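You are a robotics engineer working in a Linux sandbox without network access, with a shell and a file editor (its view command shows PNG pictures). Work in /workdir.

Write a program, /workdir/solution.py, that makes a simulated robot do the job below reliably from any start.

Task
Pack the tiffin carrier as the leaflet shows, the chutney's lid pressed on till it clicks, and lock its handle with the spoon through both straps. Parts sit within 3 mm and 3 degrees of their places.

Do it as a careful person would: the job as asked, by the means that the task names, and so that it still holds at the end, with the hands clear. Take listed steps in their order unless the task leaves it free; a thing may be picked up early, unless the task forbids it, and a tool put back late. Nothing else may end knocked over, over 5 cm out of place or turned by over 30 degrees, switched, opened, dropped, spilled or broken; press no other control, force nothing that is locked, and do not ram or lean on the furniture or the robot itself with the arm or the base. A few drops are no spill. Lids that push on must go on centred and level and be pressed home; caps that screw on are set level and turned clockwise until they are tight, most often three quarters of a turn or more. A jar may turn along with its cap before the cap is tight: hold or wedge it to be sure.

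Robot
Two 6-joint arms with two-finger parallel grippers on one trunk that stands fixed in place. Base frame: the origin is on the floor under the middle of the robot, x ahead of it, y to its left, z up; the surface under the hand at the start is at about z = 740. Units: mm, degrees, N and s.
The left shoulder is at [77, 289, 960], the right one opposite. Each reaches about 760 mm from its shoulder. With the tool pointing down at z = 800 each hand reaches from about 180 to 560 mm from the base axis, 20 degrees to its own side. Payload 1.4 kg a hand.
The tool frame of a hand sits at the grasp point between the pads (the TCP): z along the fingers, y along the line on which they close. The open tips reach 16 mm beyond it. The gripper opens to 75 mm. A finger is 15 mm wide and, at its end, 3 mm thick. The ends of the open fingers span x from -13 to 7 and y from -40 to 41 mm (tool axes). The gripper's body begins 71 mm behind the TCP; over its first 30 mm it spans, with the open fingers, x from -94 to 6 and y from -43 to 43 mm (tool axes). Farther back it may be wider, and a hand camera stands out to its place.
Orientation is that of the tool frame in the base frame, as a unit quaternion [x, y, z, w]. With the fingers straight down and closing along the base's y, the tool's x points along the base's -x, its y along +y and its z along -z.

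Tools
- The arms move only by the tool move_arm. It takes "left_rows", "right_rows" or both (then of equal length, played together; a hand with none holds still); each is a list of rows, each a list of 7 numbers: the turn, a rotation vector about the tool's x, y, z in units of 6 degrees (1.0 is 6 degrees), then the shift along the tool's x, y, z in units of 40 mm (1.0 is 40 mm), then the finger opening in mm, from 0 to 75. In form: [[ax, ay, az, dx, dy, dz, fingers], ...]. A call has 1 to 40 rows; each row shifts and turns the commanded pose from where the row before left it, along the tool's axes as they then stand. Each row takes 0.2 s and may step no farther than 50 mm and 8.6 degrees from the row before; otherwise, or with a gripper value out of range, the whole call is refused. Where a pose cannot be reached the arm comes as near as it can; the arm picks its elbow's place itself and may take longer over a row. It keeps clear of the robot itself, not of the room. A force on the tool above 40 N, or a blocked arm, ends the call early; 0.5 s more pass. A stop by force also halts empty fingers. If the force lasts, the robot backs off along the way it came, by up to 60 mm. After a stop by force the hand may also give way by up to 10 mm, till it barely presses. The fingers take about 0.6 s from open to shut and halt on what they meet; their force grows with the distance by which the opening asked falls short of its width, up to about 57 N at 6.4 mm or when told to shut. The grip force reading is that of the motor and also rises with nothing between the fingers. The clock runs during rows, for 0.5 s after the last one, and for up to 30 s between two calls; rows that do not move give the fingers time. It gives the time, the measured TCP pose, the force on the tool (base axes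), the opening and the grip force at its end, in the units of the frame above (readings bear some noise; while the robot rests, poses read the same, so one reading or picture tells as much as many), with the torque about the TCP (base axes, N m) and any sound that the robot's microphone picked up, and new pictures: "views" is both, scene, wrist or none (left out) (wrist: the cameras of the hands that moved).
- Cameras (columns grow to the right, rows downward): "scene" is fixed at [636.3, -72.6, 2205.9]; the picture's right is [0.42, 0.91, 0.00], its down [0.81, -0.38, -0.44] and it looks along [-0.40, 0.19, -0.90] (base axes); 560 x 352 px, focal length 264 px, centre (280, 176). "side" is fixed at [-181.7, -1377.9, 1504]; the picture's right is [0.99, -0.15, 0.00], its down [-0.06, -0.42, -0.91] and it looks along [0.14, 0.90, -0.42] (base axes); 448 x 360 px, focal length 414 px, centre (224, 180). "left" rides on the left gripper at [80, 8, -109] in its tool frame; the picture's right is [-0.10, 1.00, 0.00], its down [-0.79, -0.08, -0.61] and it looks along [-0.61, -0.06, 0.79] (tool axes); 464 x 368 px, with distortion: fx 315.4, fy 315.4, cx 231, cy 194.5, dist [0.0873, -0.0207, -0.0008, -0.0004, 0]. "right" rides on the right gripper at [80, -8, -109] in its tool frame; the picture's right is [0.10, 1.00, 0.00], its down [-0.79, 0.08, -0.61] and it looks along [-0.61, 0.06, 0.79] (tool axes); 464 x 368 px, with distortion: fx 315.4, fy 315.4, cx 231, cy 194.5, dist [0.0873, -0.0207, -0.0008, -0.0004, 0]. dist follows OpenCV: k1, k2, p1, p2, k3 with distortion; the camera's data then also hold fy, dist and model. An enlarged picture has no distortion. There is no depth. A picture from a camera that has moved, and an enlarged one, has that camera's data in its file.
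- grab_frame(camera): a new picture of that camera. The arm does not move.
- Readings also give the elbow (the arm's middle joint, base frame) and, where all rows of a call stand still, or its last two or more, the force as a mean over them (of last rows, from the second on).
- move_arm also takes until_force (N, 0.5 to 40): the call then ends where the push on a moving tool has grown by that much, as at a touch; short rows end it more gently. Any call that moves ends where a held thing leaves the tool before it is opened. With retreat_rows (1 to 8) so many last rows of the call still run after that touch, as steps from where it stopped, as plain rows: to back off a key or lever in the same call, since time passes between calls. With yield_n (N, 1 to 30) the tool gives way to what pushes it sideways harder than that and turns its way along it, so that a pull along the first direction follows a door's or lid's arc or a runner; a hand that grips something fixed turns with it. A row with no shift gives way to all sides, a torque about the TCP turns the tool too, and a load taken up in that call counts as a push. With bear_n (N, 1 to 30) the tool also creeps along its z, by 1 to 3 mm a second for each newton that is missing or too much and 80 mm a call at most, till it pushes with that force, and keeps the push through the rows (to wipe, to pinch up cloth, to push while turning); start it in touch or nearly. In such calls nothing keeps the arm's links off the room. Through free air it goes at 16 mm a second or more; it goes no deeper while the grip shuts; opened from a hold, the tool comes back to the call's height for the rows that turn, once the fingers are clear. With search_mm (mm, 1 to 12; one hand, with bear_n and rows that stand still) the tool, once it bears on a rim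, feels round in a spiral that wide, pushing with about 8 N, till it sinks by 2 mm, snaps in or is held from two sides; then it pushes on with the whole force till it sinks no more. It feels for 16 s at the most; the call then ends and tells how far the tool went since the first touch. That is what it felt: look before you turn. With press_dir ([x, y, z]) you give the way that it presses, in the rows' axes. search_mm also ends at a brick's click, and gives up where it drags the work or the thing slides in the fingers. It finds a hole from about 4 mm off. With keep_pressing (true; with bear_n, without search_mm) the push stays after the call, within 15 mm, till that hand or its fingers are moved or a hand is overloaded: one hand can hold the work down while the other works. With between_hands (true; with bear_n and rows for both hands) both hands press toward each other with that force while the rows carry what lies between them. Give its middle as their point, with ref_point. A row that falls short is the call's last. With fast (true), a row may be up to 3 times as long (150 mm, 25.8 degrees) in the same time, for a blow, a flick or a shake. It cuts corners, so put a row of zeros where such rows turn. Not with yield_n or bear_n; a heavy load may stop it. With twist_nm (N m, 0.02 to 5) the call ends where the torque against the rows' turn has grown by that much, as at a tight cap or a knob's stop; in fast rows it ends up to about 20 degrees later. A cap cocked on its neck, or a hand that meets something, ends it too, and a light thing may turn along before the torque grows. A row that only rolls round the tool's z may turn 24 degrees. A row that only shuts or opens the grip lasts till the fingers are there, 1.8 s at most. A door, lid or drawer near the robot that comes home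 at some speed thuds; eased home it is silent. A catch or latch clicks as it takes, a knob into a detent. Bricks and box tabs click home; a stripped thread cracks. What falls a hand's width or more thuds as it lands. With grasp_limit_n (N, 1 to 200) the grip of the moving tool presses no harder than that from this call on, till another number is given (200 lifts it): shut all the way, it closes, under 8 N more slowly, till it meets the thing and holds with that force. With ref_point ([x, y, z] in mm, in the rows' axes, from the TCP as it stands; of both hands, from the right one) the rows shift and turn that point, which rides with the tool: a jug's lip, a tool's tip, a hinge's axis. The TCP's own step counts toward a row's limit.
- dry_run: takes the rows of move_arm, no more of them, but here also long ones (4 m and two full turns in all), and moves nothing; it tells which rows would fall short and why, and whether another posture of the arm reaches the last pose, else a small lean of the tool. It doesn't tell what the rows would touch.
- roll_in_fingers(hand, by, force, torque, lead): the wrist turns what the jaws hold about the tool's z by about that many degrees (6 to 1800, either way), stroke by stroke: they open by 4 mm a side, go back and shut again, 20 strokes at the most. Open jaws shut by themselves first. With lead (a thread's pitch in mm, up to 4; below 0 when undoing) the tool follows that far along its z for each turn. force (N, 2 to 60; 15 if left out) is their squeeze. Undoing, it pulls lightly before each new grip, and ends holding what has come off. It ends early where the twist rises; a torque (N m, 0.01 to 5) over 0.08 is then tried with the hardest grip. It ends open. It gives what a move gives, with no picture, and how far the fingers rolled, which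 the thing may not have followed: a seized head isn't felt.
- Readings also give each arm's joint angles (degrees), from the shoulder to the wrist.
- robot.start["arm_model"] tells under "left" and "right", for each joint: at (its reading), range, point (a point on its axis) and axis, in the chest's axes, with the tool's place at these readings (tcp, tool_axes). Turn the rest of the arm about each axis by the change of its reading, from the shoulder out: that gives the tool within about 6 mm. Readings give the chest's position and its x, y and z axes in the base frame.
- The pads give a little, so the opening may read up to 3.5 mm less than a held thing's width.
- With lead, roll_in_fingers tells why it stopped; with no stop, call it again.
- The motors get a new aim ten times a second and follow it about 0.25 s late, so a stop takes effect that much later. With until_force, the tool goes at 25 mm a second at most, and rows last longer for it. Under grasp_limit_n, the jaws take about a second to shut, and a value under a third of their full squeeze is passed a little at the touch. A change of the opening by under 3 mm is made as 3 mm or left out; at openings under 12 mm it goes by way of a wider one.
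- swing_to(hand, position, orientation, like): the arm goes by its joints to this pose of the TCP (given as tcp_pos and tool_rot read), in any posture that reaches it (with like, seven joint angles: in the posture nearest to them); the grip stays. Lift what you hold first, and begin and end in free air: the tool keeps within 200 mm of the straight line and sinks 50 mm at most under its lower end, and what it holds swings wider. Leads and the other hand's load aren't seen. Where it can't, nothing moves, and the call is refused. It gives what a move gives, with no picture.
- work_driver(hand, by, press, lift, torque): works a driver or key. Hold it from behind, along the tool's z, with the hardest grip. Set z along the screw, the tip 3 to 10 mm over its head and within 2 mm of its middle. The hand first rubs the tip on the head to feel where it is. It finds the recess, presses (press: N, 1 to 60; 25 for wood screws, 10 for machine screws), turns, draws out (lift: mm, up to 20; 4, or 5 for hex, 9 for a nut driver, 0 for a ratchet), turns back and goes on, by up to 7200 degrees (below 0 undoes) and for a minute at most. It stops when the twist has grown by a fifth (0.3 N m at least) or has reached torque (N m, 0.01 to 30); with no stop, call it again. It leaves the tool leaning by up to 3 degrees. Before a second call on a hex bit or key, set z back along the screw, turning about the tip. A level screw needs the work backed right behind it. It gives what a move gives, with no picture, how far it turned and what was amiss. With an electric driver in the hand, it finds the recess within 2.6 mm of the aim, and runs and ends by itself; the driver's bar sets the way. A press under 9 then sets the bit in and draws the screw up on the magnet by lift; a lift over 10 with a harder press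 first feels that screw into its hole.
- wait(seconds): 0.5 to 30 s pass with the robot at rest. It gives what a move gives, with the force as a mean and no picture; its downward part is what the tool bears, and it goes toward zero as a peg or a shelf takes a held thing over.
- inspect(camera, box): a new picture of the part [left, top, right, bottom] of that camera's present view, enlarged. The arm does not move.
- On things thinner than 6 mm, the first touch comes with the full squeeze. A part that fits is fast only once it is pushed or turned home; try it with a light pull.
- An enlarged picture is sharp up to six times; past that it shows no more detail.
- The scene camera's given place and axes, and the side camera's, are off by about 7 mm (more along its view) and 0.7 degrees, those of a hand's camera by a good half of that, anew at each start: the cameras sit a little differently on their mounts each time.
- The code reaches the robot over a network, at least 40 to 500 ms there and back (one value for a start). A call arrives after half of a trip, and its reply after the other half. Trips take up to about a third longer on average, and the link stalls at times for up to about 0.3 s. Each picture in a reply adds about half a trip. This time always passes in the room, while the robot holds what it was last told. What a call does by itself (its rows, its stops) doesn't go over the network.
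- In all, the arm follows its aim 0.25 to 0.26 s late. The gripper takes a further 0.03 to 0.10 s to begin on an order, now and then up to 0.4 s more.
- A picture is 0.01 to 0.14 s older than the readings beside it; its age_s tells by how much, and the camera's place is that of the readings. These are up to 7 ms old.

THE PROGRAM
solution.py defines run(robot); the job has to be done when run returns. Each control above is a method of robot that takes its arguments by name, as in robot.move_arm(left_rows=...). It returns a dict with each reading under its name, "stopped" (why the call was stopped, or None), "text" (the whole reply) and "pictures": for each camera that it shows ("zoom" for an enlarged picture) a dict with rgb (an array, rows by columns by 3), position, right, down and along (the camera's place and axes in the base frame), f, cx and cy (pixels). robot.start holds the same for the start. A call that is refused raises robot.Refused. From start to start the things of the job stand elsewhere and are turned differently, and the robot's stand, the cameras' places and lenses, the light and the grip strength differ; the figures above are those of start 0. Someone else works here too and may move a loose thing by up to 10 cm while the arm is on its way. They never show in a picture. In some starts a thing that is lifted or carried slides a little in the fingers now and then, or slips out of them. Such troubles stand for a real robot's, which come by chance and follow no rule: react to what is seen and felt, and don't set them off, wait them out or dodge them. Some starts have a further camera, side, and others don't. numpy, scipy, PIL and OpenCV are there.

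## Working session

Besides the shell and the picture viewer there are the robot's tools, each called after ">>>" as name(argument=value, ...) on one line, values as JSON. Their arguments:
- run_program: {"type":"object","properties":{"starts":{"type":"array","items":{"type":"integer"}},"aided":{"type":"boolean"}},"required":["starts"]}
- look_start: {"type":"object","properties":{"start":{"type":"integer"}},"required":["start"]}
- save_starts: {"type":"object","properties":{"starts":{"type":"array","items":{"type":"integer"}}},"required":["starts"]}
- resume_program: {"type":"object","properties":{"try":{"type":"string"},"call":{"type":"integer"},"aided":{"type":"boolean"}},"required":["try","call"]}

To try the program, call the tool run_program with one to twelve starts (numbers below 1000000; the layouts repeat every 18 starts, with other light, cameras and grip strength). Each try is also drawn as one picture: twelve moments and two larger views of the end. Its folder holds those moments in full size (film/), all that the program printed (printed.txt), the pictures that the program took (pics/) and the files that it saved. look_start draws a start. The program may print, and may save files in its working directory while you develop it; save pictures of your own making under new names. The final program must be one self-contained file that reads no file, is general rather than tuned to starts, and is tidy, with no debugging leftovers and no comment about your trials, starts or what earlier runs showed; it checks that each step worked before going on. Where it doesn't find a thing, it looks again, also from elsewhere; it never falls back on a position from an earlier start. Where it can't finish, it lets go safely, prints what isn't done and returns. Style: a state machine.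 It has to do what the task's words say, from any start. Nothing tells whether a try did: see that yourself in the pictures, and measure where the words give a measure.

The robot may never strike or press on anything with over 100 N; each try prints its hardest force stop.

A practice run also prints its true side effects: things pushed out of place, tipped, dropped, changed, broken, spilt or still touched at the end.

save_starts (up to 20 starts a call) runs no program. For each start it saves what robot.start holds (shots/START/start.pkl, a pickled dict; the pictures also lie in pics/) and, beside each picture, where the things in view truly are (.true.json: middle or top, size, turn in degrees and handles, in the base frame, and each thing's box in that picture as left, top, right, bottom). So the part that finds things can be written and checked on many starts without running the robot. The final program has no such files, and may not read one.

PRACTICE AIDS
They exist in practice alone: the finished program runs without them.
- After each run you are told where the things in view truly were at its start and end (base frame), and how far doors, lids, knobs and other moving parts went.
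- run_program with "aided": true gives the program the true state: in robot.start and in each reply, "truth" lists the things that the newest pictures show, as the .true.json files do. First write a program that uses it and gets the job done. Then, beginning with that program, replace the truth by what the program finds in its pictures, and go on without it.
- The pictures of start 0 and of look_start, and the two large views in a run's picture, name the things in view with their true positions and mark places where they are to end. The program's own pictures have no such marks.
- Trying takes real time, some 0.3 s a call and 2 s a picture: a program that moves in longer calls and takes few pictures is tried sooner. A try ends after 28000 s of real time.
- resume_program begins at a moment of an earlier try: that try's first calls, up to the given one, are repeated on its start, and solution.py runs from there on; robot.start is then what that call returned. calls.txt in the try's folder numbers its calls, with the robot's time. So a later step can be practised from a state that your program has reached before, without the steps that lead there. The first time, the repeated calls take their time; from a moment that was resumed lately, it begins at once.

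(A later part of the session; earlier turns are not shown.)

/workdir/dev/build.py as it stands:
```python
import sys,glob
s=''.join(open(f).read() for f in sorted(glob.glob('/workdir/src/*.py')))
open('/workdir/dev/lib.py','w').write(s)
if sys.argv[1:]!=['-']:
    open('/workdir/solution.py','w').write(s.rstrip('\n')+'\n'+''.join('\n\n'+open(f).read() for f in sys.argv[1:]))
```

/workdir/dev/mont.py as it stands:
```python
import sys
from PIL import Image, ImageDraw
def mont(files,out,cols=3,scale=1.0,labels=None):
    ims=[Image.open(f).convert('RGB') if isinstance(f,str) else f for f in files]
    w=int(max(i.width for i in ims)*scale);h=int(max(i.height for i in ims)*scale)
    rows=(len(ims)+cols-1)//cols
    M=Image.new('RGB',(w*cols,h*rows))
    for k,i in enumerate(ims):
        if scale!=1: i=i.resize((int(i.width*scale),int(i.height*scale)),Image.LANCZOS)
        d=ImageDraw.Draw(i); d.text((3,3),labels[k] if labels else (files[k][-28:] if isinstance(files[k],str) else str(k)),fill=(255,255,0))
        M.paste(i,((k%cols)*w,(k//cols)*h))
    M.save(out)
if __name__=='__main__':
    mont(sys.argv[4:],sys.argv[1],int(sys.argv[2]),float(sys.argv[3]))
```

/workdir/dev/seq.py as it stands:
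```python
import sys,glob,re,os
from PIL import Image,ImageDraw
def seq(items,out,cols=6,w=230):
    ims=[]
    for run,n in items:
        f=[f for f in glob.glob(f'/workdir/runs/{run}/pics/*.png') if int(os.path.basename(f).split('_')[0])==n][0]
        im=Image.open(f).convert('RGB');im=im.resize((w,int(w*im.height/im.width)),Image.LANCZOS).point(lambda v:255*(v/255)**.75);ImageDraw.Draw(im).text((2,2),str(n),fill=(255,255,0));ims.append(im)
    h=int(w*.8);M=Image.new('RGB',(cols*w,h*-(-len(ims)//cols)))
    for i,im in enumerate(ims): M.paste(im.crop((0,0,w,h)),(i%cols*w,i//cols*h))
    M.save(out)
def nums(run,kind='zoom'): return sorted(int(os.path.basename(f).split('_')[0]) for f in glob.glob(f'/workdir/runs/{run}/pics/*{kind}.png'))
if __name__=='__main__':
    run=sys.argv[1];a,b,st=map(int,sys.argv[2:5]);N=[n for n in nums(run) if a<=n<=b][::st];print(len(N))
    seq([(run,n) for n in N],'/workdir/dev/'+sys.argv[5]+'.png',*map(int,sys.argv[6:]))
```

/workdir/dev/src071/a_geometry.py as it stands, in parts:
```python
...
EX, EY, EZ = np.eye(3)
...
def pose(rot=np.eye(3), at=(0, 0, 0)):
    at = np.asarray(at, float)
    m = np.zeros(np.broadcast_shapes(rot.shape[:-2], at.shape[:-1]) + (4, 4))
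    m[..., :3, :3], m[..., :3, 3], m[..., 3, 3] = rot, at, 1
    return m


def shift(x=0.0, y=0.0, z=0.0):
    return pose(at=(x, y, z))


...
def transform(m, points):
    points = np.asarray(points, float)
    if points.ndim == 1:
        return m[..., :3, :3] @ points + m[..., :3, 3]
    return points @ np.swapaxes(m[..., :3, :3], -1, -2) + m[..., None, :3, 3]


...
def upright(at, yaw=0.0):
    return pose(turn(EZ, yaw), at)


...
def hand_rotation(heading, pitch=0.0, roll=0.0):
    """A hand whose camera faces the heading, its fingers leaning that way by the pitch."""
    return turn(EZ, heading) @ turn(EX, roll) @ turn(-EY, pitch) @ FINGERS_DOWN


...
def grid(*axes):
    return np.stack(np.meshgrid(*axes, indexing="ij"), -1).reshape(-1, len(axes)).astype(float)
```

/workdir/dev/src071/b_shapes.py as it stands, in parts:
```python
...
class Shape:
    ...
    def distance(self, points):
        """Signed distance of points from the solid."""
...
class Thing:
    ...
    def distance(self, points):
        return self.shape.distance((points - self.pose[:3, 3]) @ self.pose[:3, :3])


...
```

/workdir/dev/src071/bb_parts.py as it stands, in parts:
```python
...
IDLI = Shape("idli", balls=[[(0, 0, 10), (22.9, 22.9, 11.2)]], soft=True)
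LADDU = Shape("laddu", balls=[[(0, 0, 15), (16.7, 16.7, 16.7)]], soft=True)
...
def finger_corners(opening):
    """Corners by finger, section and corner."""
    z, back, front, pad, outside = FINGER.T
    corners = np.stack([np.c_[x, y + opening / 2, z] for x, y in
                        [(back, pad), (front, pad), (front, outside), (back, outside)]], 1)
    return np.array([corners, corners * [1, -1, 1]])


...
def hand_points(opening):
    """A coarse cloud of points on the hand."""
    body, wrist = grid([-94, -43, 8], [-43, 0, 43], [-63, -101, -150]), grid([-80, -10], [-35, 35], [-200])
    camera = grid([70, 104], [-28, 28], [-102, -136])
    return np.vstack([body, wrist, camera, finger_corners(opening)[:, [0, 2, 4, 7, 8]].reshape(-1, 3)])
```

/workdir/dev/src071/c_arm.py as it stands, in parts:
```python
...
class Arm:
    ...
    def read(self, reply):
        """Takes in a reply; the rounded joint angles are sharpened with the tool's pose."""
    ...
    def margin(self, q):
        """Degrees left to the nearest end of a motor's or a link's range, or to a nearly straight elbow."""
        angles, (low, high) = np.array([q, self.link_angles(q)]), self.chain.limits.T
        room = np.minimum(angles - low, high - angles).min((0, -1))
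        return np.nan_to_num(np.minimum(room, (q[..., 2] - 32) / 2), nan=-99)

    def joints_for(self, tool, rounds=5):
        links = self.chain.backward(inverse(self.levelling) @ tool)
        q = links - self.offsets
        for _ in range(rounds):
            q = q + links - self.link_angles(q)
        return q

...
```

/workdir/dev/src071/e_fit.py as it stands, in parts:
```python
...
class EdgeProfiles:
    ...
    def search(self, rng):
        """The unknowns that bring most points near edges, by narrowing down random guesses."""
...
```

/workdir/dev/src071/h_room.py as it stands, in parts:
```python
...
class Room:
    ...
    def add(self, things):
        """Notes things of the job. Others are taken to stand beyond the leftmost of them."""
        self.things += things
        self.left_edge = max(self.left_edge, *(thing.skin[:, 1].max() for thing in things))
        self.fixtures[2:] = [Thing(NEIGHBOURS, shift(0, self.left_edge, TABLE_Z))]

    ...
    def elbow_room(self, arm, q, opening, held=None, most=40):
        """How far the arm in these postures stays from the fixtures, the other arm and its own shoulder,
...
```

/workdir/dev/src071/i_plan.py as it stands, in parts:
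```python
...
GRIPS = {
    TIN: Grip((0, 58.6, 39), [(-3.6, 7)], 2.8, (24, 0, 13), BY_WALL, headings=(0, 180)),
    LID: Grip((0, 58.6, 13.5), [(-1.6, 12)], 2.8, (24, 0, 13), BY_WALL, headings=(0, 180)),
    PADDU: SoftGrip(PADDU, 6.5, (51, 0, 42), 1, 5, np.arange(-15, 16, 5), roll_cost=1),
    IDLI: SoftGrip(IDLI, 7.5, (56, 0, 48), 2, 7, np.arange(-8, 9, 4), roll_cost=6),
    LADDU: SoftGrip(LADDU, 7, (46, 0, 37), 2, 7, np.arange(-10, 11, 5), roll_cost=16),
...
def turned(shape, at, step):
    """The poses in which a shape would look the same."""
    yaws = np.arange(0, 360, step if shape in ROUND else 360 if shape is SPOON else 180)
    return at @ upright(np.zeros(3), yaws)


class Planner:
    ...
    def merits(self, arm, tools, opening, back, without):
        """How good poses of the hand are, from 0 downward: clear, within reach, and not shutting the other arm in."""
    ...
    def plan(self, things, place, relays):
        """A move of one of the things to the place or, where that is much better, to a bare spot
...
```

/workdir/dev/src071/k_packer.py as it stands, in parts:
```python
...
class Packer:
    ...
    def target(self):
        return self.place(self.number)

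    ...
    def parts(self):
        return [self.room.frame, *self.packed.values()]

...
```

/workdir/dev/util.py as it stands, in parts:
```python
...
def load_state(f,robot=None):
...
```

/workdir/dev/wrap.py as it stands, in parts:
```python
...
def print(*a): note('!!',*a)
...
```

View /workdir/dev/q177.png

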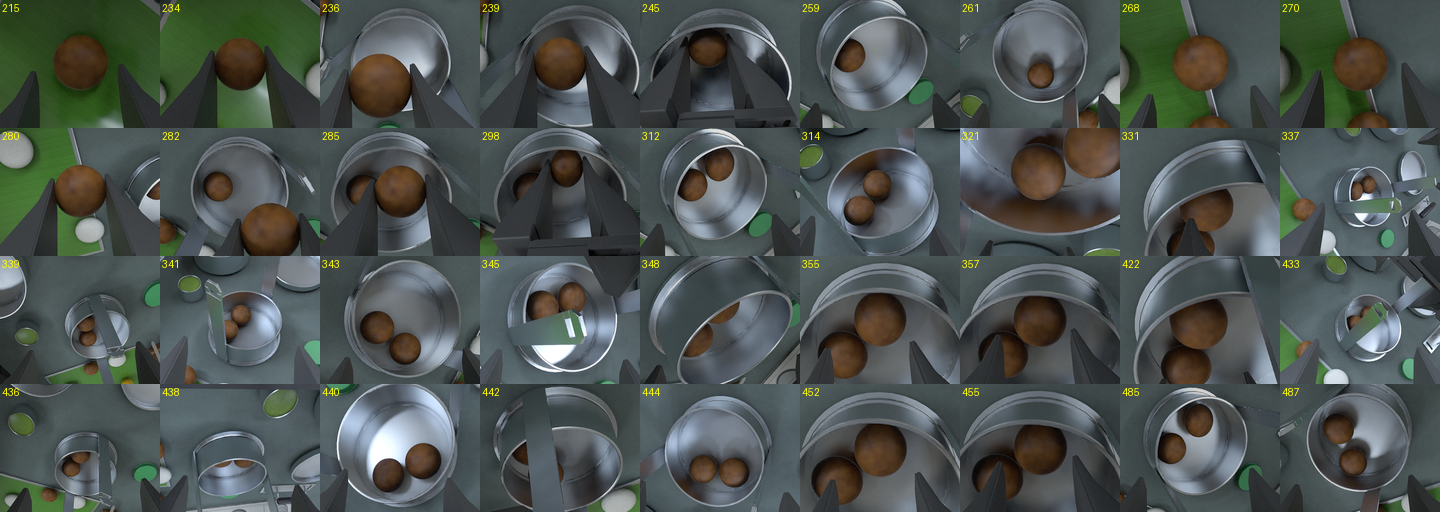

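View /workdir/dev/q172.png

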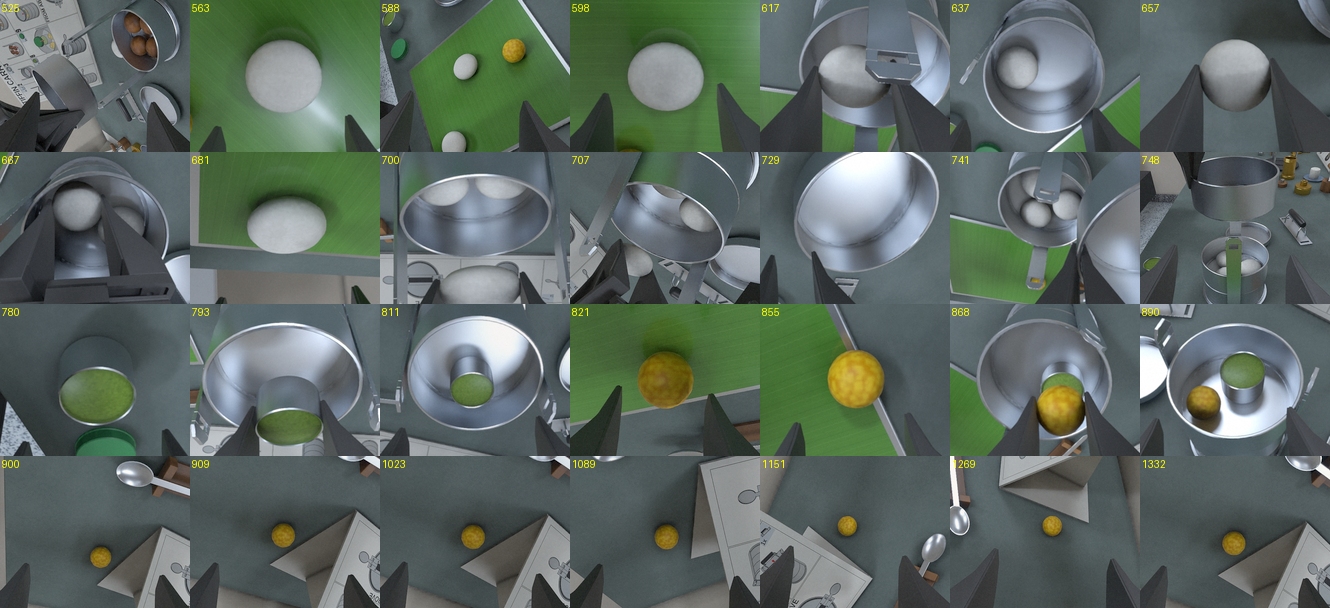

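```bash
cd /workdir && awk '$1>=205 && $1<=486 {printf "%s:%s:%s ", $1, $2, substr($4,1,1)}' runs/071_start177/calls.txt | cut -c1-4000 | python3 -c "
import sys
t=[x.split(':') for x in sys.stdin.read().split()]
out=''
for a,b in zip(t,t[1:]):
    out+=('\n%s '%b[0] if b[2]=='i' else 'g' if b[2]=='g' else ' %.1f'%(float(b[1])-float(a[1])))
print(out[:2600])"; for d in runs/06*; do s=${d##*start}; [ $((s%18)) = 10 -o $((s%18)) = 14 -o $((s%18)) = 16 -o $((s%18)) = 15 ] && echo $d $((s%18)) $(ls $d | grep -c state); done; sed -n 1,200p dev/wrap.py | cut -c1-200 | grep -n "cfg\|CFG" | head
```

```text
 2.2
207  1.8 1.7 1.6 1.6 1.5 2.0 2.5 2.4 2.5 3.6 1.9 6.2
220  7.8
222  9.7 1.9 4.9 5.3 2.1
228  3.1
230  2.2 2.1 2.1 2.0 2.1 2.7 2.4 2.4
239  6.3
241  2.7 2.7
244  1.9 1.6 1.6 1.5 1.6 2.2 1.6 2.8 2.1 2.2 1.6
256  2.4 1.5 1.7 1.6 1.7 1.6 2.0 2.5 2.7 3.6 2.0 4.3
269  6.9
271  5.5 5.7 6.8 8.6 2.1
277  1.8 1.6 2.5 2.0 1.9 8.6 9.3 5.0 2.9
287  2.0 3.7 1.9 5.7
292  5.9
294  5.0
296  5.5
298  5.2
300  17.2
302  18.6 6.6 8.4 6.0 2.9
308  2.9
310  2.7 3.8 2.1 5.5 3.8g 3.4g 3.5g 3.5g 4.6g 7.7g 3.6g 4.1g 3.8g 2.8g 3.1g 3.6g 4.6g 6.0 4.9g 3.8g 2.6g 6.8g 3.6g 4.4g 4.2g 2.0g 3.4g 3.1gg 3.5g 6.2g 9.4 1.8 11.8 7.2 2.2
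372  2.8 1.7 1.5 1.6 1.5 2.2 1.5 2.6 2.0 8.0
383  5.2
385  6.3
387  12.8
389  4.8
391  6.3
393  16.8 9.2 2.6 8.7 4.2 3.1
400  2.8 1.6
403  2.5 2.2 1.7 1.6 1.6 1.9 2.4 2.1 2.0 2.2 2.0 1.6 1.7 1.6 1.6 1.6 1.6 1.6 1.7 1.5 1.6 1.5 2.0 2.7 2.5 3.8 2.0 4.8
432  7.3
434  9.9 1.3 7.5 3.8 3.2
440  2.6
442  2.5 2.2 2.0 2.0 1.5 1.6 1.5 1.5 2.0 2.6 2.6 3.7 1.9 4.3
457  7.6
459  9.9 7.1 4.4 2.9
464  2.9
466  2.5 2.2 1.9 2.0 2.1 2.4 1.6 1.6 1.6 2.0 2.6 2.6 3.6 1.9 3.8
482  10.2
484  7.8 7.8
runs/063_start136 10 185
runs/065_start140 14 187
runs/065_start141 15 183
runs/065_start142 16 267
runs/066_start154 10 0
runs/066_start158 14 0
runs/066_start159 15 0
runs/066_start160 16 0
```

```bash
cd /workdir; export OMP_NUM_THREADS=1 OPENBLAS_NUM_THREADS=1; grep '== MOVE' runs/063_start136/trace.txt | cut -c1-100 | sed -n 10,16p; ls runs/063_start136 | grep plan | tr '\n' ' '; cat dev/wrap.py | cut -c1-170 | head -30; python3 - <<'E'
import sys; sys.path.insert(0,'/workdir/dev')
from seq import *
N=nums('071_start178');seq([('071_start178',n) for n in N[-104::2]],'/workdir/dev/q178.png',9,160)
N=nums('071_start176');seq([('071_start176',n) for n in N[-66::3]],'/workdir/dev/q176.png',6,230)
E
```

```text
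563 == MOVE 9 tin l -60,10,0 -67,10,0 m-0.2 
621 == MOVE 10 chutney cup l -110,20,0 3,20,0 m-0.5 
710 == MOVE 11 laddu r -70,0,0 145,0,0 m-0.2 RELAY
745 == MOVE 11 laddu l -95,0,0 -47,0,0 m-1.7 
793 == MOVE 12 laddu r 40,45,0 75,45,0 m-2.8 RELAY
833 == MOVE 12 laddu l 45,40,0 -122,40,0 m-1.7 
878 == MOVE 13 chutney lid l -80,10,0 3,10,0 m-1.4 
state0105_plan.pkl state0174_plan.pkl state0227_plan.pkl state0274_plan.pkl state0316_plan.pkl state0364_plan.pkl state0434_plan.pkl state0475_plan.pkl state0522_plan.pkl state0563_plan.pkl state0621_plan.pkl state0662_plan.pkl state0684_plan.pkl state0710_plan.pkl state0745_plan.pkl state0793_plan.pkl state0833_plan.pkl state0878_plan.pkl state0936_plan.pkl state0992_plan.pkl state1038_plan.pkl _run=run
CALLS=[];FITS=[];TRACE=open('trace.txt','w')
np.set_printoptions(suppress=True,linewidth=170,precision=1)
import re
CALL0=[0]
import builtins
def print(*a): note('!!',*a)
def note(*a): builtins.print(re.sub(' +',' ',' '.join(map(str,(CALL0[0]+len(CALLS),)+a))).replace('[ ','[').replace(' ]',']').replace('-0. ','0 ').replace('. ',' '),file=
class Spy:
    def __init__(s,r): s.r=r;s.start=r.start;s.Refused=r.Refused
    def __getattr__(s,n):
        def f(**k):
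            o=getattr(s.r,n)(**k);CALLS.append((n,k,{a:b for a,b in o.items() if a!='pictures'}))
            x=[l for l in o['text'].split('\n') if not l.startswith(('left','right','time','chest','taken'))]
            if o['stopped'] or x and n!='inspect': note('!!',n,o['stopped'],x)
            return o
        return f
def hook(cls,name,after):
    old=getattr(cls,name)
    def new(*a,**k):
        r=old(*a,**k);after(r,*a,**k);return r
    setattr(cls,name,new)
def _seen(v,*a,**k): v.n=NV[0];keep(v,'',call=len(CALLS))
hook(Arm,'look',_seen);hook(Arm,'look_at',_seen)
QUIET=[0]
def _fit(r,f,shape,guess,views,spread,others=(),axes=None):
    if QUIET[0]: return
    ns=[getattr(v,'n',-1) for v in views]
    FITS.append(dict(shape=shape.name,guess=guess,views=ns,spread=spread,others=[(t.shape.name,t.pose) for t in others],axes=axes,parts=[(t.shape.name,t.pose) for t in ge
    note('F%d'%(len(FITS)-1),shape.name,ns,f.pose[:3,3],'d',twist_between(guess,f.pose),'sup %.2f seen %.2f'%(f.support,f.seen),f.doubt)
```

View /workdir/dev/q178.png

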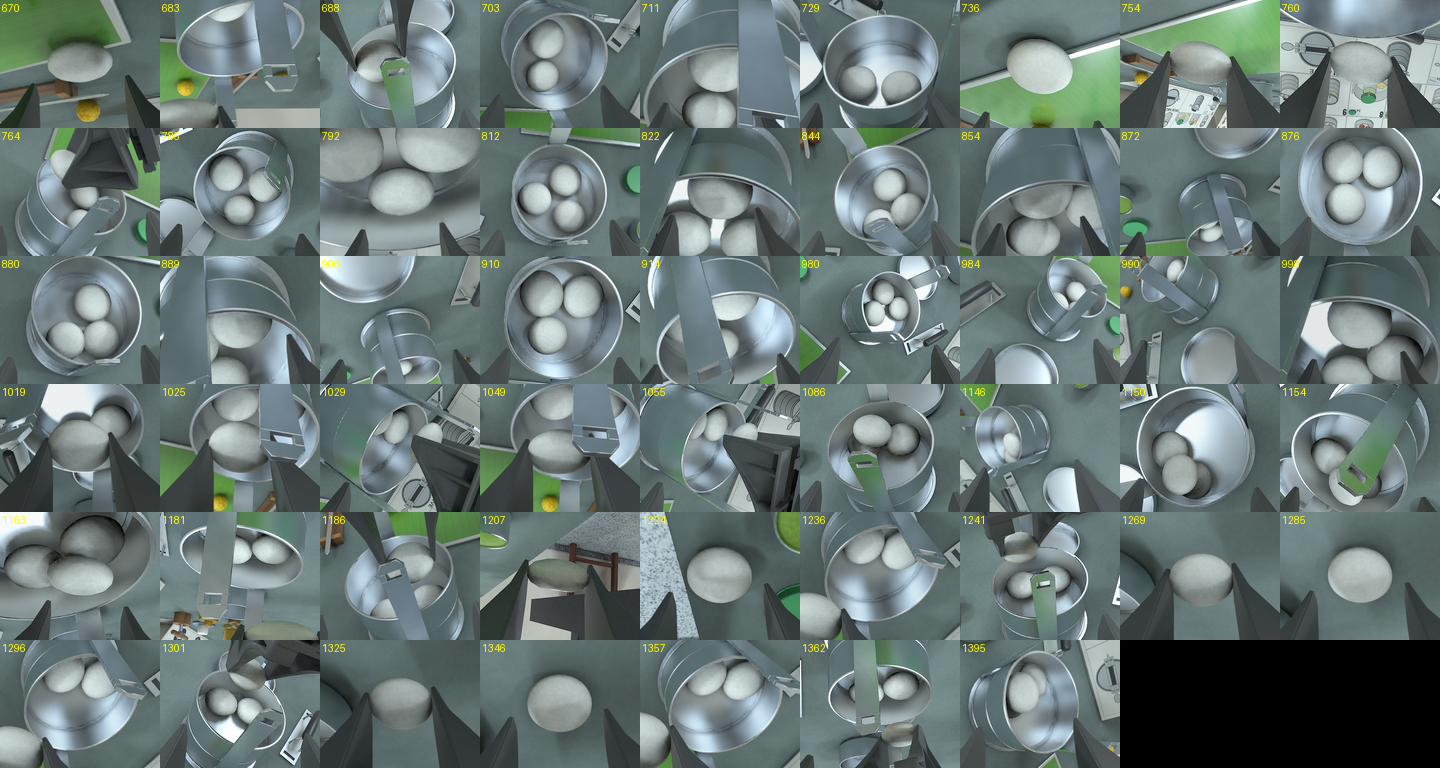

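View /workdir/dev/q176.png

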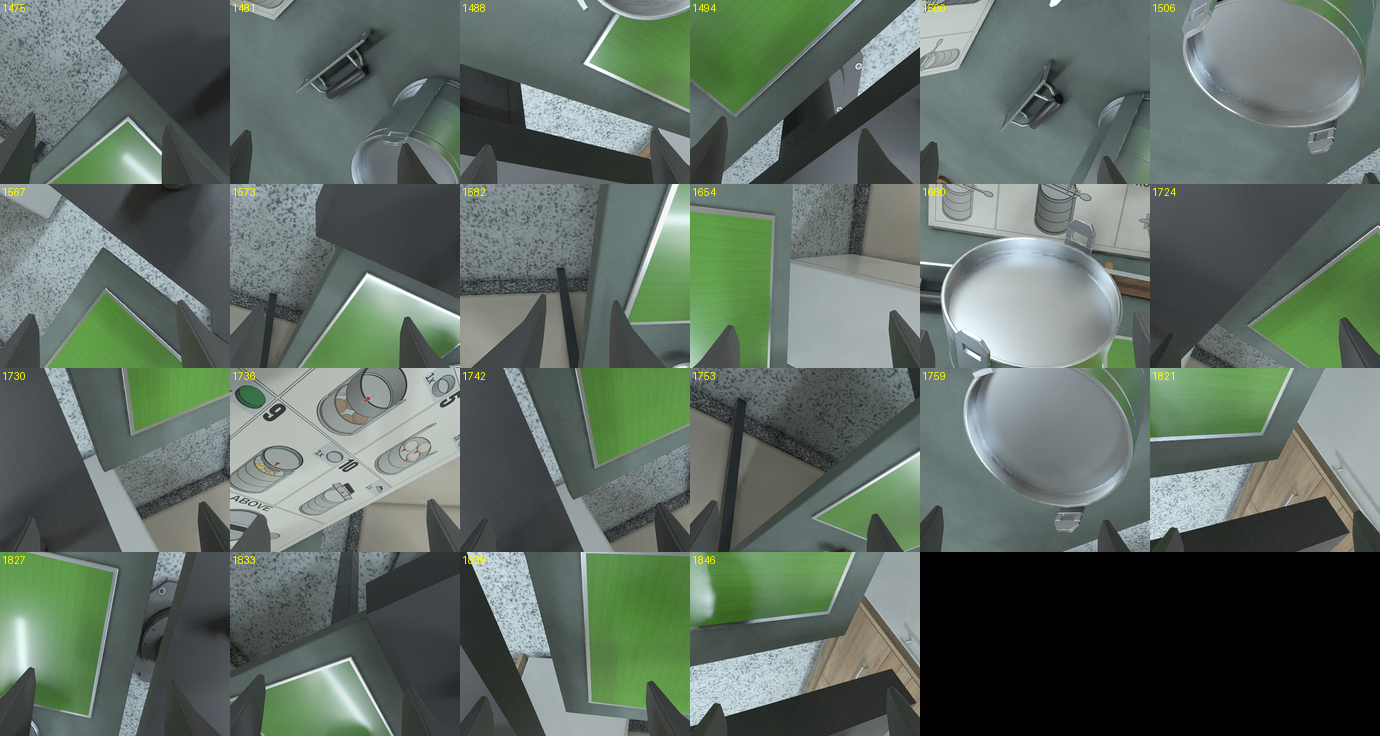

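```bash
cd /workdir
grep -n "def " src/c_arm.py | tr -s ' ' | cut -c1-60 | tr '\n' ';'; python3 - <<'E'
import re
s=open('/workdir/src/c_arm.py').read()
for n in ('creep','settle','fingers'):
    print(re.search(r'    def %s\(.*?(?=\n    def |\Z)'%n,s,re.S).group(0))
E
cat > solution.py <<'E'
def run(robot):
    s=robot.start
    print([(k,s[k]) for k in s if 'width' in k or 'finger_force' in k])
E
```

```text
21: def __init__(self, model, chest):;32: def frames(self, q):;42: def forward(self, q):;45: def jacobian(self, q, point):;50: def backward(self, tool):;73: def weight_torques(self, q):;88: def __init__(self, robot, side):;107: def read(self, reply):;120: def link_angles(self, q, play=0.0):;127: def pose_at(self, q, play=0.0):;131: def pose(self):;134: def margin(self, q):;140: def joints_for(self, tool, rounds=5):;149: def send(self, aims, **options):;171: def sag(self, q):;175: def jitter(self):;180: def follow(self, path):;192: def learn(self, ways, lags, moved):;211: def correction(self, miss, point, weights):;225: def settle(self, goal, within, point=(0, 0, 0), tries=1;235: def glide(self, goal, step=15.0):;247: def creep(self, goal, stride, within, point=(0, 0, 0), ;261: def swing(self, *postures, step=5.0):;265: def bear(self, rest, point, force):;272: def fingers(self, opening, force=200):;285: def look(self):;288: def look_at(self, points):;300:def joint_path(postures, step):;307:def in_rows(chain, aims):;    def creep(self, goal, stride, within, point=(0, 0, 0), tries=3):
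        """Moves a point of the hand along a straight line, bringing it back into line after each
        stride. False if something bars the way."""
        travel = (goal - self.pose)[:3, 3]
        way = travel / max(length(travel), 8)
        for share in np.linspace(1, 0, int(length(travel) / stride) + 2)[1:]:
            stop = shift(*-share * travel) @ goal
            self.glide(stop, step=5)
            reached = self.pose
            self.settle(stop, within, point, tries, way)
            if min(transform(stop - [reached, self.pose], point) @ way) > 4:
                return False
        return True

    def settle(self, goal, within, point=(0, 0, 0), tries=14, loose=np.zeros(3)):
        """Brings a point of the hand to its goal by small corrections. A miss in the loose direction counts less."""
        ref, weights = pose(at=point), np.diag([1, 1, 1, 1.2, 1.2, 1.2])
        weights[:3, :3] -= 0.6 * np.outer(loose, loose)
        for attempt in range(tries):
            miss = weights @ twist_between(self.pose @ ref, goal @ ref)
            if max(length(miss[:3]), 0.7 * length(miss[3:])) < within * (1 + 0.04 * attempt):
                break
            self.follow((self.q + self.correction(miss, point, weights))[None])

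    def fingers(self, opening, force=200):
        """Moves the fingers, with the joints' springs let down so that friction holds the arm still."""
        self.opening = float(np.clip(opening, 0, 75))
        for _ in range(3):
            rest = self.q + self.load / 2 * self.sag(self.q)
            with suppress(Setback):
                self.send(in_rows(self.chain, np.array([self.aim] + 5 * [rest])), grasp_limit_n=force)
                break
        self.load = self.doubt[12] = self.doubt[:, 12] = 0.0
        self.doubt[12, 12] = 1.0

    # Camera
```

>>> resume_program(try="071_start177", call=409)

```text
start 177: the program ran to its end; ended at 1137 s after 0 calls; force stops 0; side effects: tf paddu0 broken; tf frame is still touched; tf paddu1 is still touched; picture: runs/072_start177/film.png
truly, at the start (base frame, mm): carrier frame middle [387.0, 149.0, 824.0], turned -102.0 degrees; tiffin tin middle [255.0, 318.0, 763.0], turned 99.0 degrees; tiffin tin middle [269.0, 484.0, 763.0], turned 93.0 degrees; tiffin tin middle [442.0, 589.0, 763.0], turned -21.0 degrees; shallow tiffin lid middle [424.0, 347.0, 748.0], turned 96.0 degrees; fried paddu dumpling middle [276.0, 35.0, 757.0], turned 2.0 degrees; fried paddu dumpling middle [269.0, -145.0, 757.0], turned 87.0 degrees; fried paddu dumpling middle [292.0, -250.0, 753.0], turned 139.0 degrees; fried paddu dumpling middle [338.0, 25.0, 757.0], turned 116.0 degrees; small idli middle [259.0, -37.0, 754.0], turned 50.0 degrees; small idli middle [402.0, -195.0, 754.0], turned 22.0 degrees; small idli middle [409.0, 22.0, 754.0], turned 165.0 degrees; boondi laddu middle [418.0, -94.0, 759.0], turned 173.0 degrees; boondi laddu middle [532.0, -215.0, 755.0], turned -155.0 degrees; chutney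 cup middle [251.0, 195.0, 754.0], turned -133.0 degrees; carrier handle middle [532.0, 321.0, 763.0], turned -96.0 degrees
truly, at the end (base frame, mm): carrier frame middle [385.0, 148.0, 824.0], turned -100.0 degrees; tiffin tin middle [255.0, 318.0, 763.0], turned 99.0 degrees; tiffin tin middle [385.0, 147.0, 767.0], turned -73.0 degrees; tiffin tin middle [442.0, 589.0, 763.0], turned -21.0 degrees; shallow tiffin lid middle [424.0, 347.0, 748.0], turned 96.0 degrees; fried paddu dumpling middle [366.0, 171.0, 761.0], turned -31.0 degrees; fried paddu dumpling middle [360.0, 125.0, 761.0], turned 69.0 degrees; fried paddu dumpling middle [292.0, -250.0, 753.0], turned 139.0 degrees; fried paddu dumpling middle [338.0, 25.0, 757.0], turned 116.0 degrees; small idli middle [259.0, -37.0, 754.0], turned 50.0 degrees; small idli middle [402.0, -195.0, 754.0], turned 22.0 degrees; small idli middle [409.0, 22.0, 754.0], turned 165.0 degrees; boondi laddu middle [418.0, -94.0, 759.0], turned 173.0 degrees; boondi laddu middle [532.0, -215.0, 755.0], turned -155.0 degrees; chutney cup middle [251.0, 195.0, 754.0], turned -133.0 degrees; carrier handle middle [532.0, 321.0, 763.0], turned -96.0 degrees
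[('left_gripper_width', 41.6), ('left_finger_force', 0.0), ('right_gripper_width', 74.9), ('right_finger_force', 0.0)]
```

>>> resume_program(try="071_start177", call=276)

```text
start 177: the program ran to its end; ended at 709 s after 0 calls; force stops 0; side effects: tf paddu0 broken; picture: runs/073_start177/film.png
truly, at the start (base frame, mm): carrier frame middle [387.0, 149.0, 824.0], turned -102.0 degrees; tiffin tin middle [255.0, 318.0, 763.0], turned 99.0 degrees; tiffin tin middle [269.0, 484.0, 763.0], turned 93.0 degrees; tiffin tin middle [442.0, 589.0, 763.0], turned -21.0 degrees; shallow tiffin lid middle [424.0, 347.0, 748.0], turned 96.0 degrees; fried paddu dumpling middle [276.0, 35.0, 757.0], turned 2.0 degrees; fried paddu dumpling middle [269.0, -145.0, 757.0], turned 87.0 degrees; fried paddu dumpling middle [292.0, -250.0, 753.0], turned 139.0 degrees; fried paddu dumpling middle [338.0, 25.0, 757.0], turned 116.0 degrees; small idli middle [259.0, -37.0, 754.0], turned 50.0 degrees; small idli middle [402.0, -195.0, 754.0], turned 22.0 degrees; small idli middle [409.0, 22.0, 754.0], turned 165.0 degrees; boondi laddu middle [418.0, -94.0, 759.0], turned 173.0 degrees; boondi laddu middle [532.0, -215.0, 755.0], turned -155.0 degrees; chutney cup middle [251.0, 195.0, 754.0], turned -133.0 degrees; carrier handle middle [532.0, 321.0, 763.0], turned -96.0 degrees
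truly, at the end (base frame, mm): carrier frame middle [386.0, 149.0, 824.0], turned -102.0 degrees; tiffin tin middle [255.0, 318.0, 763.0], turned 99.0 degrees; tiffin tin middle [387.0, 148.0, 767.0], turned -75.0 degrees; tiffin tin middle [442.0, 589.0, 763.0], turned -21.0 degrees; shallow tiffin lid middle [424.0, 347.0, 748.0], turned 96.0 degrees; fried paddu dumpling middle [369.0, 173.0, 761.0], turned -33.0 degrees; fried paddu dumpling middle [361.0, 131.0, 761.0], turned 64.0 degrees; fried paddu dumpling middle [292.0, -250.0, 753.0], turned 139.0 degrees; fried paddu dumpling middle [338.0, 25.0, 757.0], turned 116.0 degrees; small idli middle [259.0, -37.0, 754.0], turned 50.0 degrees; small idli middle [402.0, -195.0, 754.0], turned 22.0 degrees; small idli middle [409.0, 22.0, 754.0], turned 165.0 degrees; boondi laddu middle [418.0, -94.0, 759.0], turned 173.0 degrees; boondi laddu middle [532.0, -215.0, 755.0], turned -155.0 degrees; chutney cup middle [251.0, 195.0, 754.0], turned -133.0 degrees; carrier handle middle [532.0, 321.0, 763.0], turned -96.0 degrees
[('left_gripper_width', 74.9), ('left_finger_force', 0.0), ('right_gripper_width', 42.0), ('right_finger_force', 0.1)]
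```

```bash
cd /workdir && export OMP_NUM_THREADS=1 OPENBLAS_NUM_THREADS=1 && python3 dev/build.py - && cat > dev/t76.py <<'E'
from dv import *
p,n=load_state('/workdir/runs/063_start136/state0793_plan.pkl');room=p.room
L=room.fixtures[1];print(L.pose,L.shape.boxes);print(transform(L.pose,grid(*L.shape.boxes[0].T)))
t=[t for t in room.things if t.shape is LADDU and t not in p.parts()][0];print(t.pose[:3,3],room.frame.pose[:3,3])
t.pose=shift(41,23)@t.pose
print('gap to leaflet',L.distance(t.middle))
for arm in p.arms:
    g=GRIPS[LADDU];tools=(turned(LADDU,t.pose,10)@g.grasps[:,None]).reshape(-1,4,4)
    q=arm.joints_for(np.array([tools,shift(z=60)@tools]),rounds=2);m=arm.margin(q).min(0);i=np.flatnonzero(m>.5)
    print(arm.side,len(i),(arm.margin(q)[0]>.5).sum())
    if len(i):
        e=room.elbow_room(arm,q[0,i],37);print(np.sort(e)[-10:])
        me=p.planner.merits(arm,tools,37,60*EZ,t);print(np.sort(me)[-10:])
t0=time.time();m,d=p.planner.plan([t],p.target(),0);print(m and m.merit,d,time.time()-t0)
E
cd dev && (timeout 400 python3 t76.py > t76.out 2>&1 &)
```

```text
(no output)
```

>>> resume_program(try="071_start177", call=243)

```text
start 177: the program ran to its end; ended at 623 s after 0 calls; force stops 0; side effects: tf paddu0 is still touched; picture: runs/074_start177/film.png
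truly, at the start (base frame, mm): carrier frame middle [387.0, 149.0, 824.0], turned -102.0 degrees; tiffin tin middle [255.0, 318.0, 763.0], turned 99.0 degrees; tiffin tin middle [269.0, 484.0, 763.0], turned 93.0 degrees; tiffin tin middle [442.0, 589.0, 763.0], turned -21.0 degrees; shallow tiffin lid middle [424.0, 347.0, 748.0], turned 96.0 degrees; fried paddu dumpling middle [276.0, 35.0, 757.0], turned 2.0 degrees; fried paddu dumpling middle [269.0, -145.0, 757.0], turned 87.0 degrees; fried paddu dumpling middle [292.0, -250.0, 753.0], turned 139.0 degrees; fried paddu dumpling middle [338.0, 25.0, 757.0], turned 116.0 degrees; small idli middle [259.0, -37.0, 754.0], turned 50.0 degrees; small idli middle [402.0, -195.0, 754.0], turned 22.0 degrees; small idli middle [409.0, 22.0, 754.0], turned 165.0 degrees; boondi laddu middle [418.0, -94.0, 759.0], turned 173.0 degrees; boondi laddu middle [532.0, -215.0, 755.0], turned -155.0 degrees; chutney cup middle [251.0, 195.0, 754.0], turned -133.0 degrees; carrier handle middle [532.0, 321.0, 763.0], turned -96.0 degrees
truly, at the end (base frame, mm): carrier frame middle [386.0, 149.0, 824.0], turned -102.0 degrees; tiffin tin middle [255.0, 318.0, 763.0], turned 99.0 degrees; tiffin tin middle [387.0, 148.0, 767.0], turned -75.0 degrees; tiffin tin middle [442.0, 589.0, 763.0], turned -21.0 degrees; shallow tiffin lid middle [424.0, 347.0, 748.0], turned 96.0 degrees; fried paddu dumpling middle [367.0, 176.0, 830.0], turned -30.0 degrees; fried paddu dumpling middle [361.0, 131.0, 761.0], turned 64.0 degrees; fried paddu dumpling middle [292.0, -250.0, 753.0], turned 139.0 degrees; fried paddu dumpling middle [338.0, 25.0, 757.0], turned 116.0 degrees; small idli middle [259.0, -37.0, 754.0], turned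 50.0 degrees; small idli middle [402.0, -195.0, 754.0], turned 22.0 degrees; small idli middle [409.0, 22.0, 754.0], turned 165.0 degrees; boondi laddu middle [418.0, -94.0, 759.0], turned 173.0 degrees; boondi laddu middle [532.0, -215.0, 755.0], turned -155.0 degrees; chutney cup middle [251.0, 195.0, 754.0], turned -133.0 degrees; carrier handle middle [532.0, 321.0, 763.0], turned -96.0 degrees
[('left_gripper_width', 37.1), ('left_finger_force', 1.2), ('right_gripper_width', 74.9), ('right_finger_force', 0.1)]
```

```bash
cd /workdir && cat dev/t76.out
```

```text
[[ -0.21   0.49  -0.85 770.93]
 [ -0.98  -0.1    0.18  96.27]
 [  0.     0.86   0.5  888.74]
 [  0.     0.     0.     1.  ]] [array([[-227.82, -240.93,  -62.55],
       [ 243.58,  167.51,    3.25]])]
[[ 752.27  332.95  648.95]
 [ 696.57  344.62  681.97]
 [ 952.87  290.92 1002.25]
 [ 897.17  302.59 1035.27]
 [ 655.62 -128.44  648.95]
 [ 599.91 -116.77  681.97]
 [ 856.21 -170.46 1002.25]
 [ 800.51 -158.79 1035.27]]
[ 686.98 -190.97  739.95] [435.91  99.09 740.87]
gap to leaflet 28.33995999362618
left 0 0
right 0 0
None True 37.60856103897095
```

```bash
cd /workdir && export OMP_NUM_THREADS=1 OPENBLAS_NUM_THREADS=1 && grep -n -A5 "^def hand_rotation" src/*.py | cut -d- -f3- && cat > dev/t77.py <<'E'
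from dv import *
p,n=load_state('/workdir/runs/063_start136/state0793_plan.pkl');room=p.room
t=[t for t in room.things if t.shape is LADDU and t not in p.parts()][0];arm=p.arms[1]
room.things=[t];room.fixtures=room.fixtures[:1]
for sh in (LADDU,IDLI):
  for pitch in (-85,-75,-65,-55,-45,-35,-25,45,50,55,60):
    far=0
    for r in range(560,800,5):
        at=upright(np.r_[arm.chain.points[0][:2]+[r,0],740]);A=grid(np.arange(0,360,10),[pitch],[0])
        z=8;tools=at@pose(hand_rotation(*A.T),sh.middle)@shift(-(z-16)/3.3,0,-z)
        me=p.planner.merits(arm,tools,46,40*EZ,t)
        if me.max()>-8: far=r;h=A[me.argmax(),0]
    print(sh.name,pitch,far,h,'finger low %.1f'%(transform(tools[0],finger_corners(46).reshape(-1,3))[:,2].min()-740),'hand low %.1f'%(transform(tools[0],hand_points(46)[hand_points(46)[:,2]<-30])[:,2].min()-740))
E
cat > dev/t78.py <<'E'
import glob,re,numpy as np,collections
# first placings and what follows
first=collections.defaultdict(list);nud=[]
for d in sorted(glob.glob('/workdir/runs/06[3-7]*/trace.txt')):
    cur=None;seen=set();last={}
    for l in open(d):
        m=re.match(r'\d+ == (MOVE|NUDGE) (\d+) (paddu|idli|laddu) (\w) (\S+) (\S+) m(\S+)( RELAY)?',l)
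        if m: cur=m;continue
        if re.match(r'\d+ == (MOVE|NUDGE)',l): cur=None
        m=re.match(r'\d+ (== PLACED|!! OFF) \[(.*?)\]',l)
        if m and cur:
            v=np.array(m.group(2).split(),float);e=np.hypot(*v[:2]);pitch=int(cur.group(6).split(',')[1])
            if cur.group(1)=='MOVE' and cur.group(2) not in seen: first[cur.group(3)].append((e,pitch,float(cur.group(7)),int(cur.group(2))));seen.add(cur.group(2))
            elif cur.group(1)=='NUDGE': nud.append((cur.group(3),last.get(cur.group(2),-1),e,pitch,float(cur.group(7))))
            last[cur.group(2)]=e;cur=None
for k,v in first.items():
    v=np.array(v);print(k,len(v),'pct',np.percentile(v[:,0],[50,75,90,97]).round(1),'>2',(v[:,0]>2).mean().round(2),'>2.4',(v[:,0]>2.4).mean().round(2),'>2.7',(v[:,0]>2.7).mean().round(2))
    for lo,hi in((-30,5),(5,20),(20,32),(32,50)):
        w=v[(v[:,1]>=lo)&(v[:,1]<hi)]
        if len(w): print('   pitch',lo,hi,len(w),np.median(w[:,0]).round(1),(w[:,0]>2.4).mean().round(2))
for k in first:
    w=np.array([x[1:] for x in nud if x[0]==k]);print('nudge',k,len(w))
    for lo,hi in((-4,1),(-7,-4),(-10,-7),(-99,-10)):
        u=w[(w[:,3]>lo)&(w[:,3]<=hi)]
        if len(u): print('   merit',lo,hi,len(u),'before',np.median(u[:,0]).round(1),'after',np.percentile(u[:,1],[50,75,90]).round(1),'>2.4',(u[:,1]>2.4).mean().round(2))
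E
cd dev && python3 t78.py; (timeout 400 python3 t77.py > t77.out 2>&1 &); cat > ../solution.py <<'E'
def run(robot):
    s=robot.start
    print([(k,s[k]) for k in s if k.startswith('left') and 'elbow' not in k])
E
```

```text
src/a_geometry.py:107:def hand_rotation(heading, pitch=0.0, roll=0.0):
    """A hand whose camera faces the heading, its fingers leaning that way by the pitch."""
    return turn(EZ, heading) @ turn(EX, roll) @ turn(-EY, pitch) @ FINGERS_DOWN


def thinned(points, most):
paddu 140 pct [0.9 1.5 2.4 4.8] >2 0.14 >2.4 0.11 >2.7 0.09
   pitch -30 5 59 0.9 0.12
   pitch 5 20 10 0.9 0.2
   pitch 20 32 70 0.9 0.09
   pitch 32 50 1 1.1 0.0
idli 104 pct [1.  1.6 2.4 5.2] >2 0.15 >2.4 0.1 >2.7 0.08
   pitch -30 5 34 0.8 0.0
   pitch 5 20 31 1.6 0.13
   pitch 20 32 2 5.1 1.0
   pitch 32 50 37 1.0 0.11
laddu 68 pct [1.1 1.3 2.2 2.8] >2 0.13 >2.4 0.06 >2.7 0.04
   pitch -30 5 24 1.1 0.04
   pitch 5 20 5 2.3 0.4
   pitch 20 32 2 1.7 0.0
   pitch 32 50 37 0.8 0.03
nudge paddu 33
   merit -4 1 1 before 1.9 after [0.6 0.6 0.6] >2.4 0.0
   merit -7 -4 3 before 2.6 after [0.9 1.  1.1] >2.4 0.0
   merit -10 -7 6 before 2.9 after [0.7 0.8 0.8] >2.4 0.0
   merit -99 -10 23 before 3.2 after [1.1 2.5 3.8] >2.4 0.26
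nudge idli 31
   merit -4 1 1 before 2.1 after [1. 1. 1.] >2.4 0.0
   merit -7 -4 4 before 5.3 after [1.4 1.7 2.1] >2.4 0.25
   merit -10 -7 13 before 2.4 after [0.8 1.5 1.6] >2.4 0.0
   merit -99 -10 13 before 2.1 after [1.5 2.3 3.9] >2.4 0.23
nudge laddu 18
   merit -4 1 1 before 1.3 after [0.7 0.7 0.7] >2.4 0.0
   merit -7 -4 11 before 2.2 after [0.8 1.1 1.5] >2.4 0.0
   merit -10 -7 4 before 1.5 after [0.9 1.8 2.8] >2.4 0.25
   merit -99 -10 2 before 2.9 after [1.  1.5 1.8] >2.4 0.0
```

>>> resume_program(try="071_start177", call=256)

```text
start 177: the program ran to its end; ended at 644 s after 0 calls; force stops 0; side effects: tf paddu0 is still touched; picture: runs/075_start177/film.png
truly, at the start (base frame, mm): carrier frame middle [387.0, 149.0, 824.0], turned -102.0 degrees; tiffin tin middle [255.0, 318.0, 763.0], turned 99.0 degrees; tiffin tin middle [269.0, 484.0, 763.0], turned 93.0 degrees; tiffin tin middle [442.0, 589.0, 763.0], turned -21.0 degrees; shallow tiffin lid middle [424.0, 347.0, 748.0], turned 96.0 degrees; fried paddu dumpling middle [276.0, 35.0, 757.0], turned 2.0 degrees; fried paddu dumpling middle [269.0, -145.0, 757.0], turned 87.0 degrees; fried paddu dumpling middle [292.0, -250.0, 753.0], turned 139.0 degrees; fried paddu dumpling middle [338.0, 25.0, 757.0], turned 116.0 degrees; small idli middle [259.0, -37.0, 754.0], turned 50.0 degrees; small idli middle [402.0, -195.0, 754.0], turned 22.0 degrees; small idli middle [409.0, 22.0, 754.0], turned 165.0 degrees; boondi laddu middle [418.0, -94.0, 759.0], turned 173.0 degrees; boondi laddu middle [532.0, -215.0, 755.0], turned -155.0 degrees; chutney cup middle [251.0, 195.0, 754.0], turned -133.0 degrees; carrier handle middle [532.0, 321.0, 763.0], turned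 -96.0 degrees
truly, at the end (base frame, mm): carrier frame middle [386.0, 149.0, 824.0], turned -102.0 degrees; tiffin tin middle [255.0, 318.0, 763.0], turned 99.0 degrees; tiffin tin middle [387.0, 148.0, 767.0], turned -75.0 degrees; tiffin tin middle [442.0, 589.0, 763.0], turned -21.0 degrees; shallow tiffin lid middle [424.0, 347.0, 748.0], turned 96.0 degrees; fried paddu dumpling middle [368.0, 176.0, 776.0], turned -30.0 degrees; fried paddu dumpling middle [361.0, 131.0, 761.0], turned 64.0 degrees; fried paddu dumpling middle [292.0, -250.0, 753.0], turned 139.0 degrees; fried paddu dumpling middle [338.0, 25.0, 757.0], turned 116.0 degrees; small idli middle [259.0, -37.0, 754.0], turned 50.0 degrees; small idli middle [402.0, -195.0, 754.0], turned 22.0 degrees; small idli middle [409.0, 22.0, 754.0], turned 165.0 degrees; boondi laddu middle [418.0, -94.0, 759.0], turned 173.0 degrees; boondi laddu middle [532.0, -215.0, 755.0], turned -155.0 degrees; chutney cup middle [251.0, 195.0, 754.0], turned -133.0 degrees; carrier handle middle [532.0, 321.0, 763.0], turned -96.0 degrees
[('left_tcp_pos', [367.1, 176.1, 784.7]), ('left_tool_rot', [0.361, 0.926, 0.082, -0.076]), ('left_force', [-3.7, 0.9, 0.6]), ('left_wrist_torque', [0.01, -0.03, -0.02]), ('left_gripper_width', 37.1), ('left_finger_force', 2.0), ('left_joint angles', [28.0, 43.6, 0.0, 93.9, 52.3, 98.3, -13.9])]
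```

```bash
cd /workdir && cat dev/t77.out
```

```text
Traceback (most recent call last):
  File "/workdir/dev/t77.py", line 13, in <module>
    print(sh.name,pitch,far,h,'finger low %.1f'%(transform(tools[0],finger_corners(46).reshape(-1,3))[:,2].min()-740),'hand low %.1f'%(transform(tools[0],hand_points(46)[hand_points(46)[:,2]<-30])[:,2].min()-740))
                            ^
NameError: name 'h' is not defined. Did you mean: 'sh'?
```

```bash
cd /workdir && export OMP_NUM_THREADS=1 OPENBLAS_NUM_THREADS=1 && sed -i 's/    far=0$/    far=h=0/' dev/t77.py && cd dev && (timeout 400 python3 t77.py > t77.out 2>&1 &); cat > /workdir/solution.py <<'E'
def run(robot):
    K=('time','left_tcp_pos','left_gripper_width','left_finger_force')
    s=robot.start;print([s[k] for k in K])
    if s['left_gripper_width']<39:
        s=robot.move_arm(left_rows=[[0]*6+[42]]*6,grasp_limit_n=1);print([s[k] for k in K])
E
```

```text
(no output)
```

>>> resume_program(try="071_start177", call=262)

```text
start 177: the program ran to its end; ended at 656 s after 1 calls; force stops 0; side effects: none; picture: runs/076_start177/film.png
truly, at the start (base frame, mm): carrier frame middle [387.0, 149.0, 824.0], turned -102.0 degrees; tiffin tin middle [255.0, 318.0, 763.0], turned 99.0 degrees; tiffin tin middle [269.0, 484.0, 763.0], turned 93.0 degrees; tiffin tin middle [442.0, 589.0, 763.0], turned -21.0 degrees; shallow tiffin lid middle [424.0, 347.0, 748.0], turned 96.0 degrees; fried paddu dumpling middle [276.0, 35.0, 757.0], turned 2.0 degrees; fried paddu dumpling middle [269.0, -145.0, 757.0], turned 87.0 degrees; fried paddu dumpling middle [292.0, -250.0, 753.0], turned 139.0 degrees; fried paddu dumpling middle [338.0, 25.0, 757.0], turned 116.0 degrees; small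 idli middle [259.0, -37.0, 754.0], turned 50.0 degrees; small idli middle [402.0, -195.0, 754.0], turned 22.0 degrees; small idli middle [409.0, 22.0, 754.0], turned 165.0 degrees; boondi laddu middle [418.0, -94.0, 759.0], turned 173.0 degrees; boondi laddu middle [532.0, -215.0, 755.0], turned -155.0 degrees; chutney cup middle [251.0, 195.0, 754.0], turned -133.0 degrees; carrier handle middle [532.0, 321.0, 763.0], turned -96.0 degrees
truly, at the end (base frame, mm): carrier frame middle [386.0, 149.0, 824.0], turned -102.0 degrees; tiffin tin middle [255.0, 318.0, 763.0], turned 99.0 degrees; tiffin tin middle [387.0, 148.0, 767.0], turned -75.0 degrees; tiffin tin middle [442.0, 589.0, 763.0], turned -21.0 degrees; shallow tiffin lid middle [424.0, 347.0, 748.0], turned 96.0 degrees; fried paddu dumpling middle [368.0, 175.0, 761.0], turned -30.0 degrees; fried paddu dumpling middle [361.0, 131.0, 761.0], turned 64.0 degrees; fried paddu dumpling middle [292.0, -250.0, 753.0], turned 139.0 degrees; fried paddu dumpling middle [338.0, 25.0, 757.0], turned 116.0 degrees; small idli middle [259.0, -37.0, 754.0], turned 50.0 degrees; small idli middle [402.0, -195.0, 754.0], turned 22.0 degrees; small idli middle [409.0, 22.0, 754.0], turned 165.0 degrees; boondi laddu middle [418.0, -94.0, 759.0], turned 173.0 degrees; boondi laddu middle [532.0, -215.0, 755.0], turned -155.0 degrees; chutney cup middle [251.0, 195.0, 754.0], turned -133.0 degrees; carrier handle middle [532.0, 321.0, 763.0], turned -96.0 degrees
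[653.4, [367.1, 174.9, 785.9], 37.1, 1.2]
[655.6, [367.1, 174.7, 785.8], 42.3, 0.1]
```

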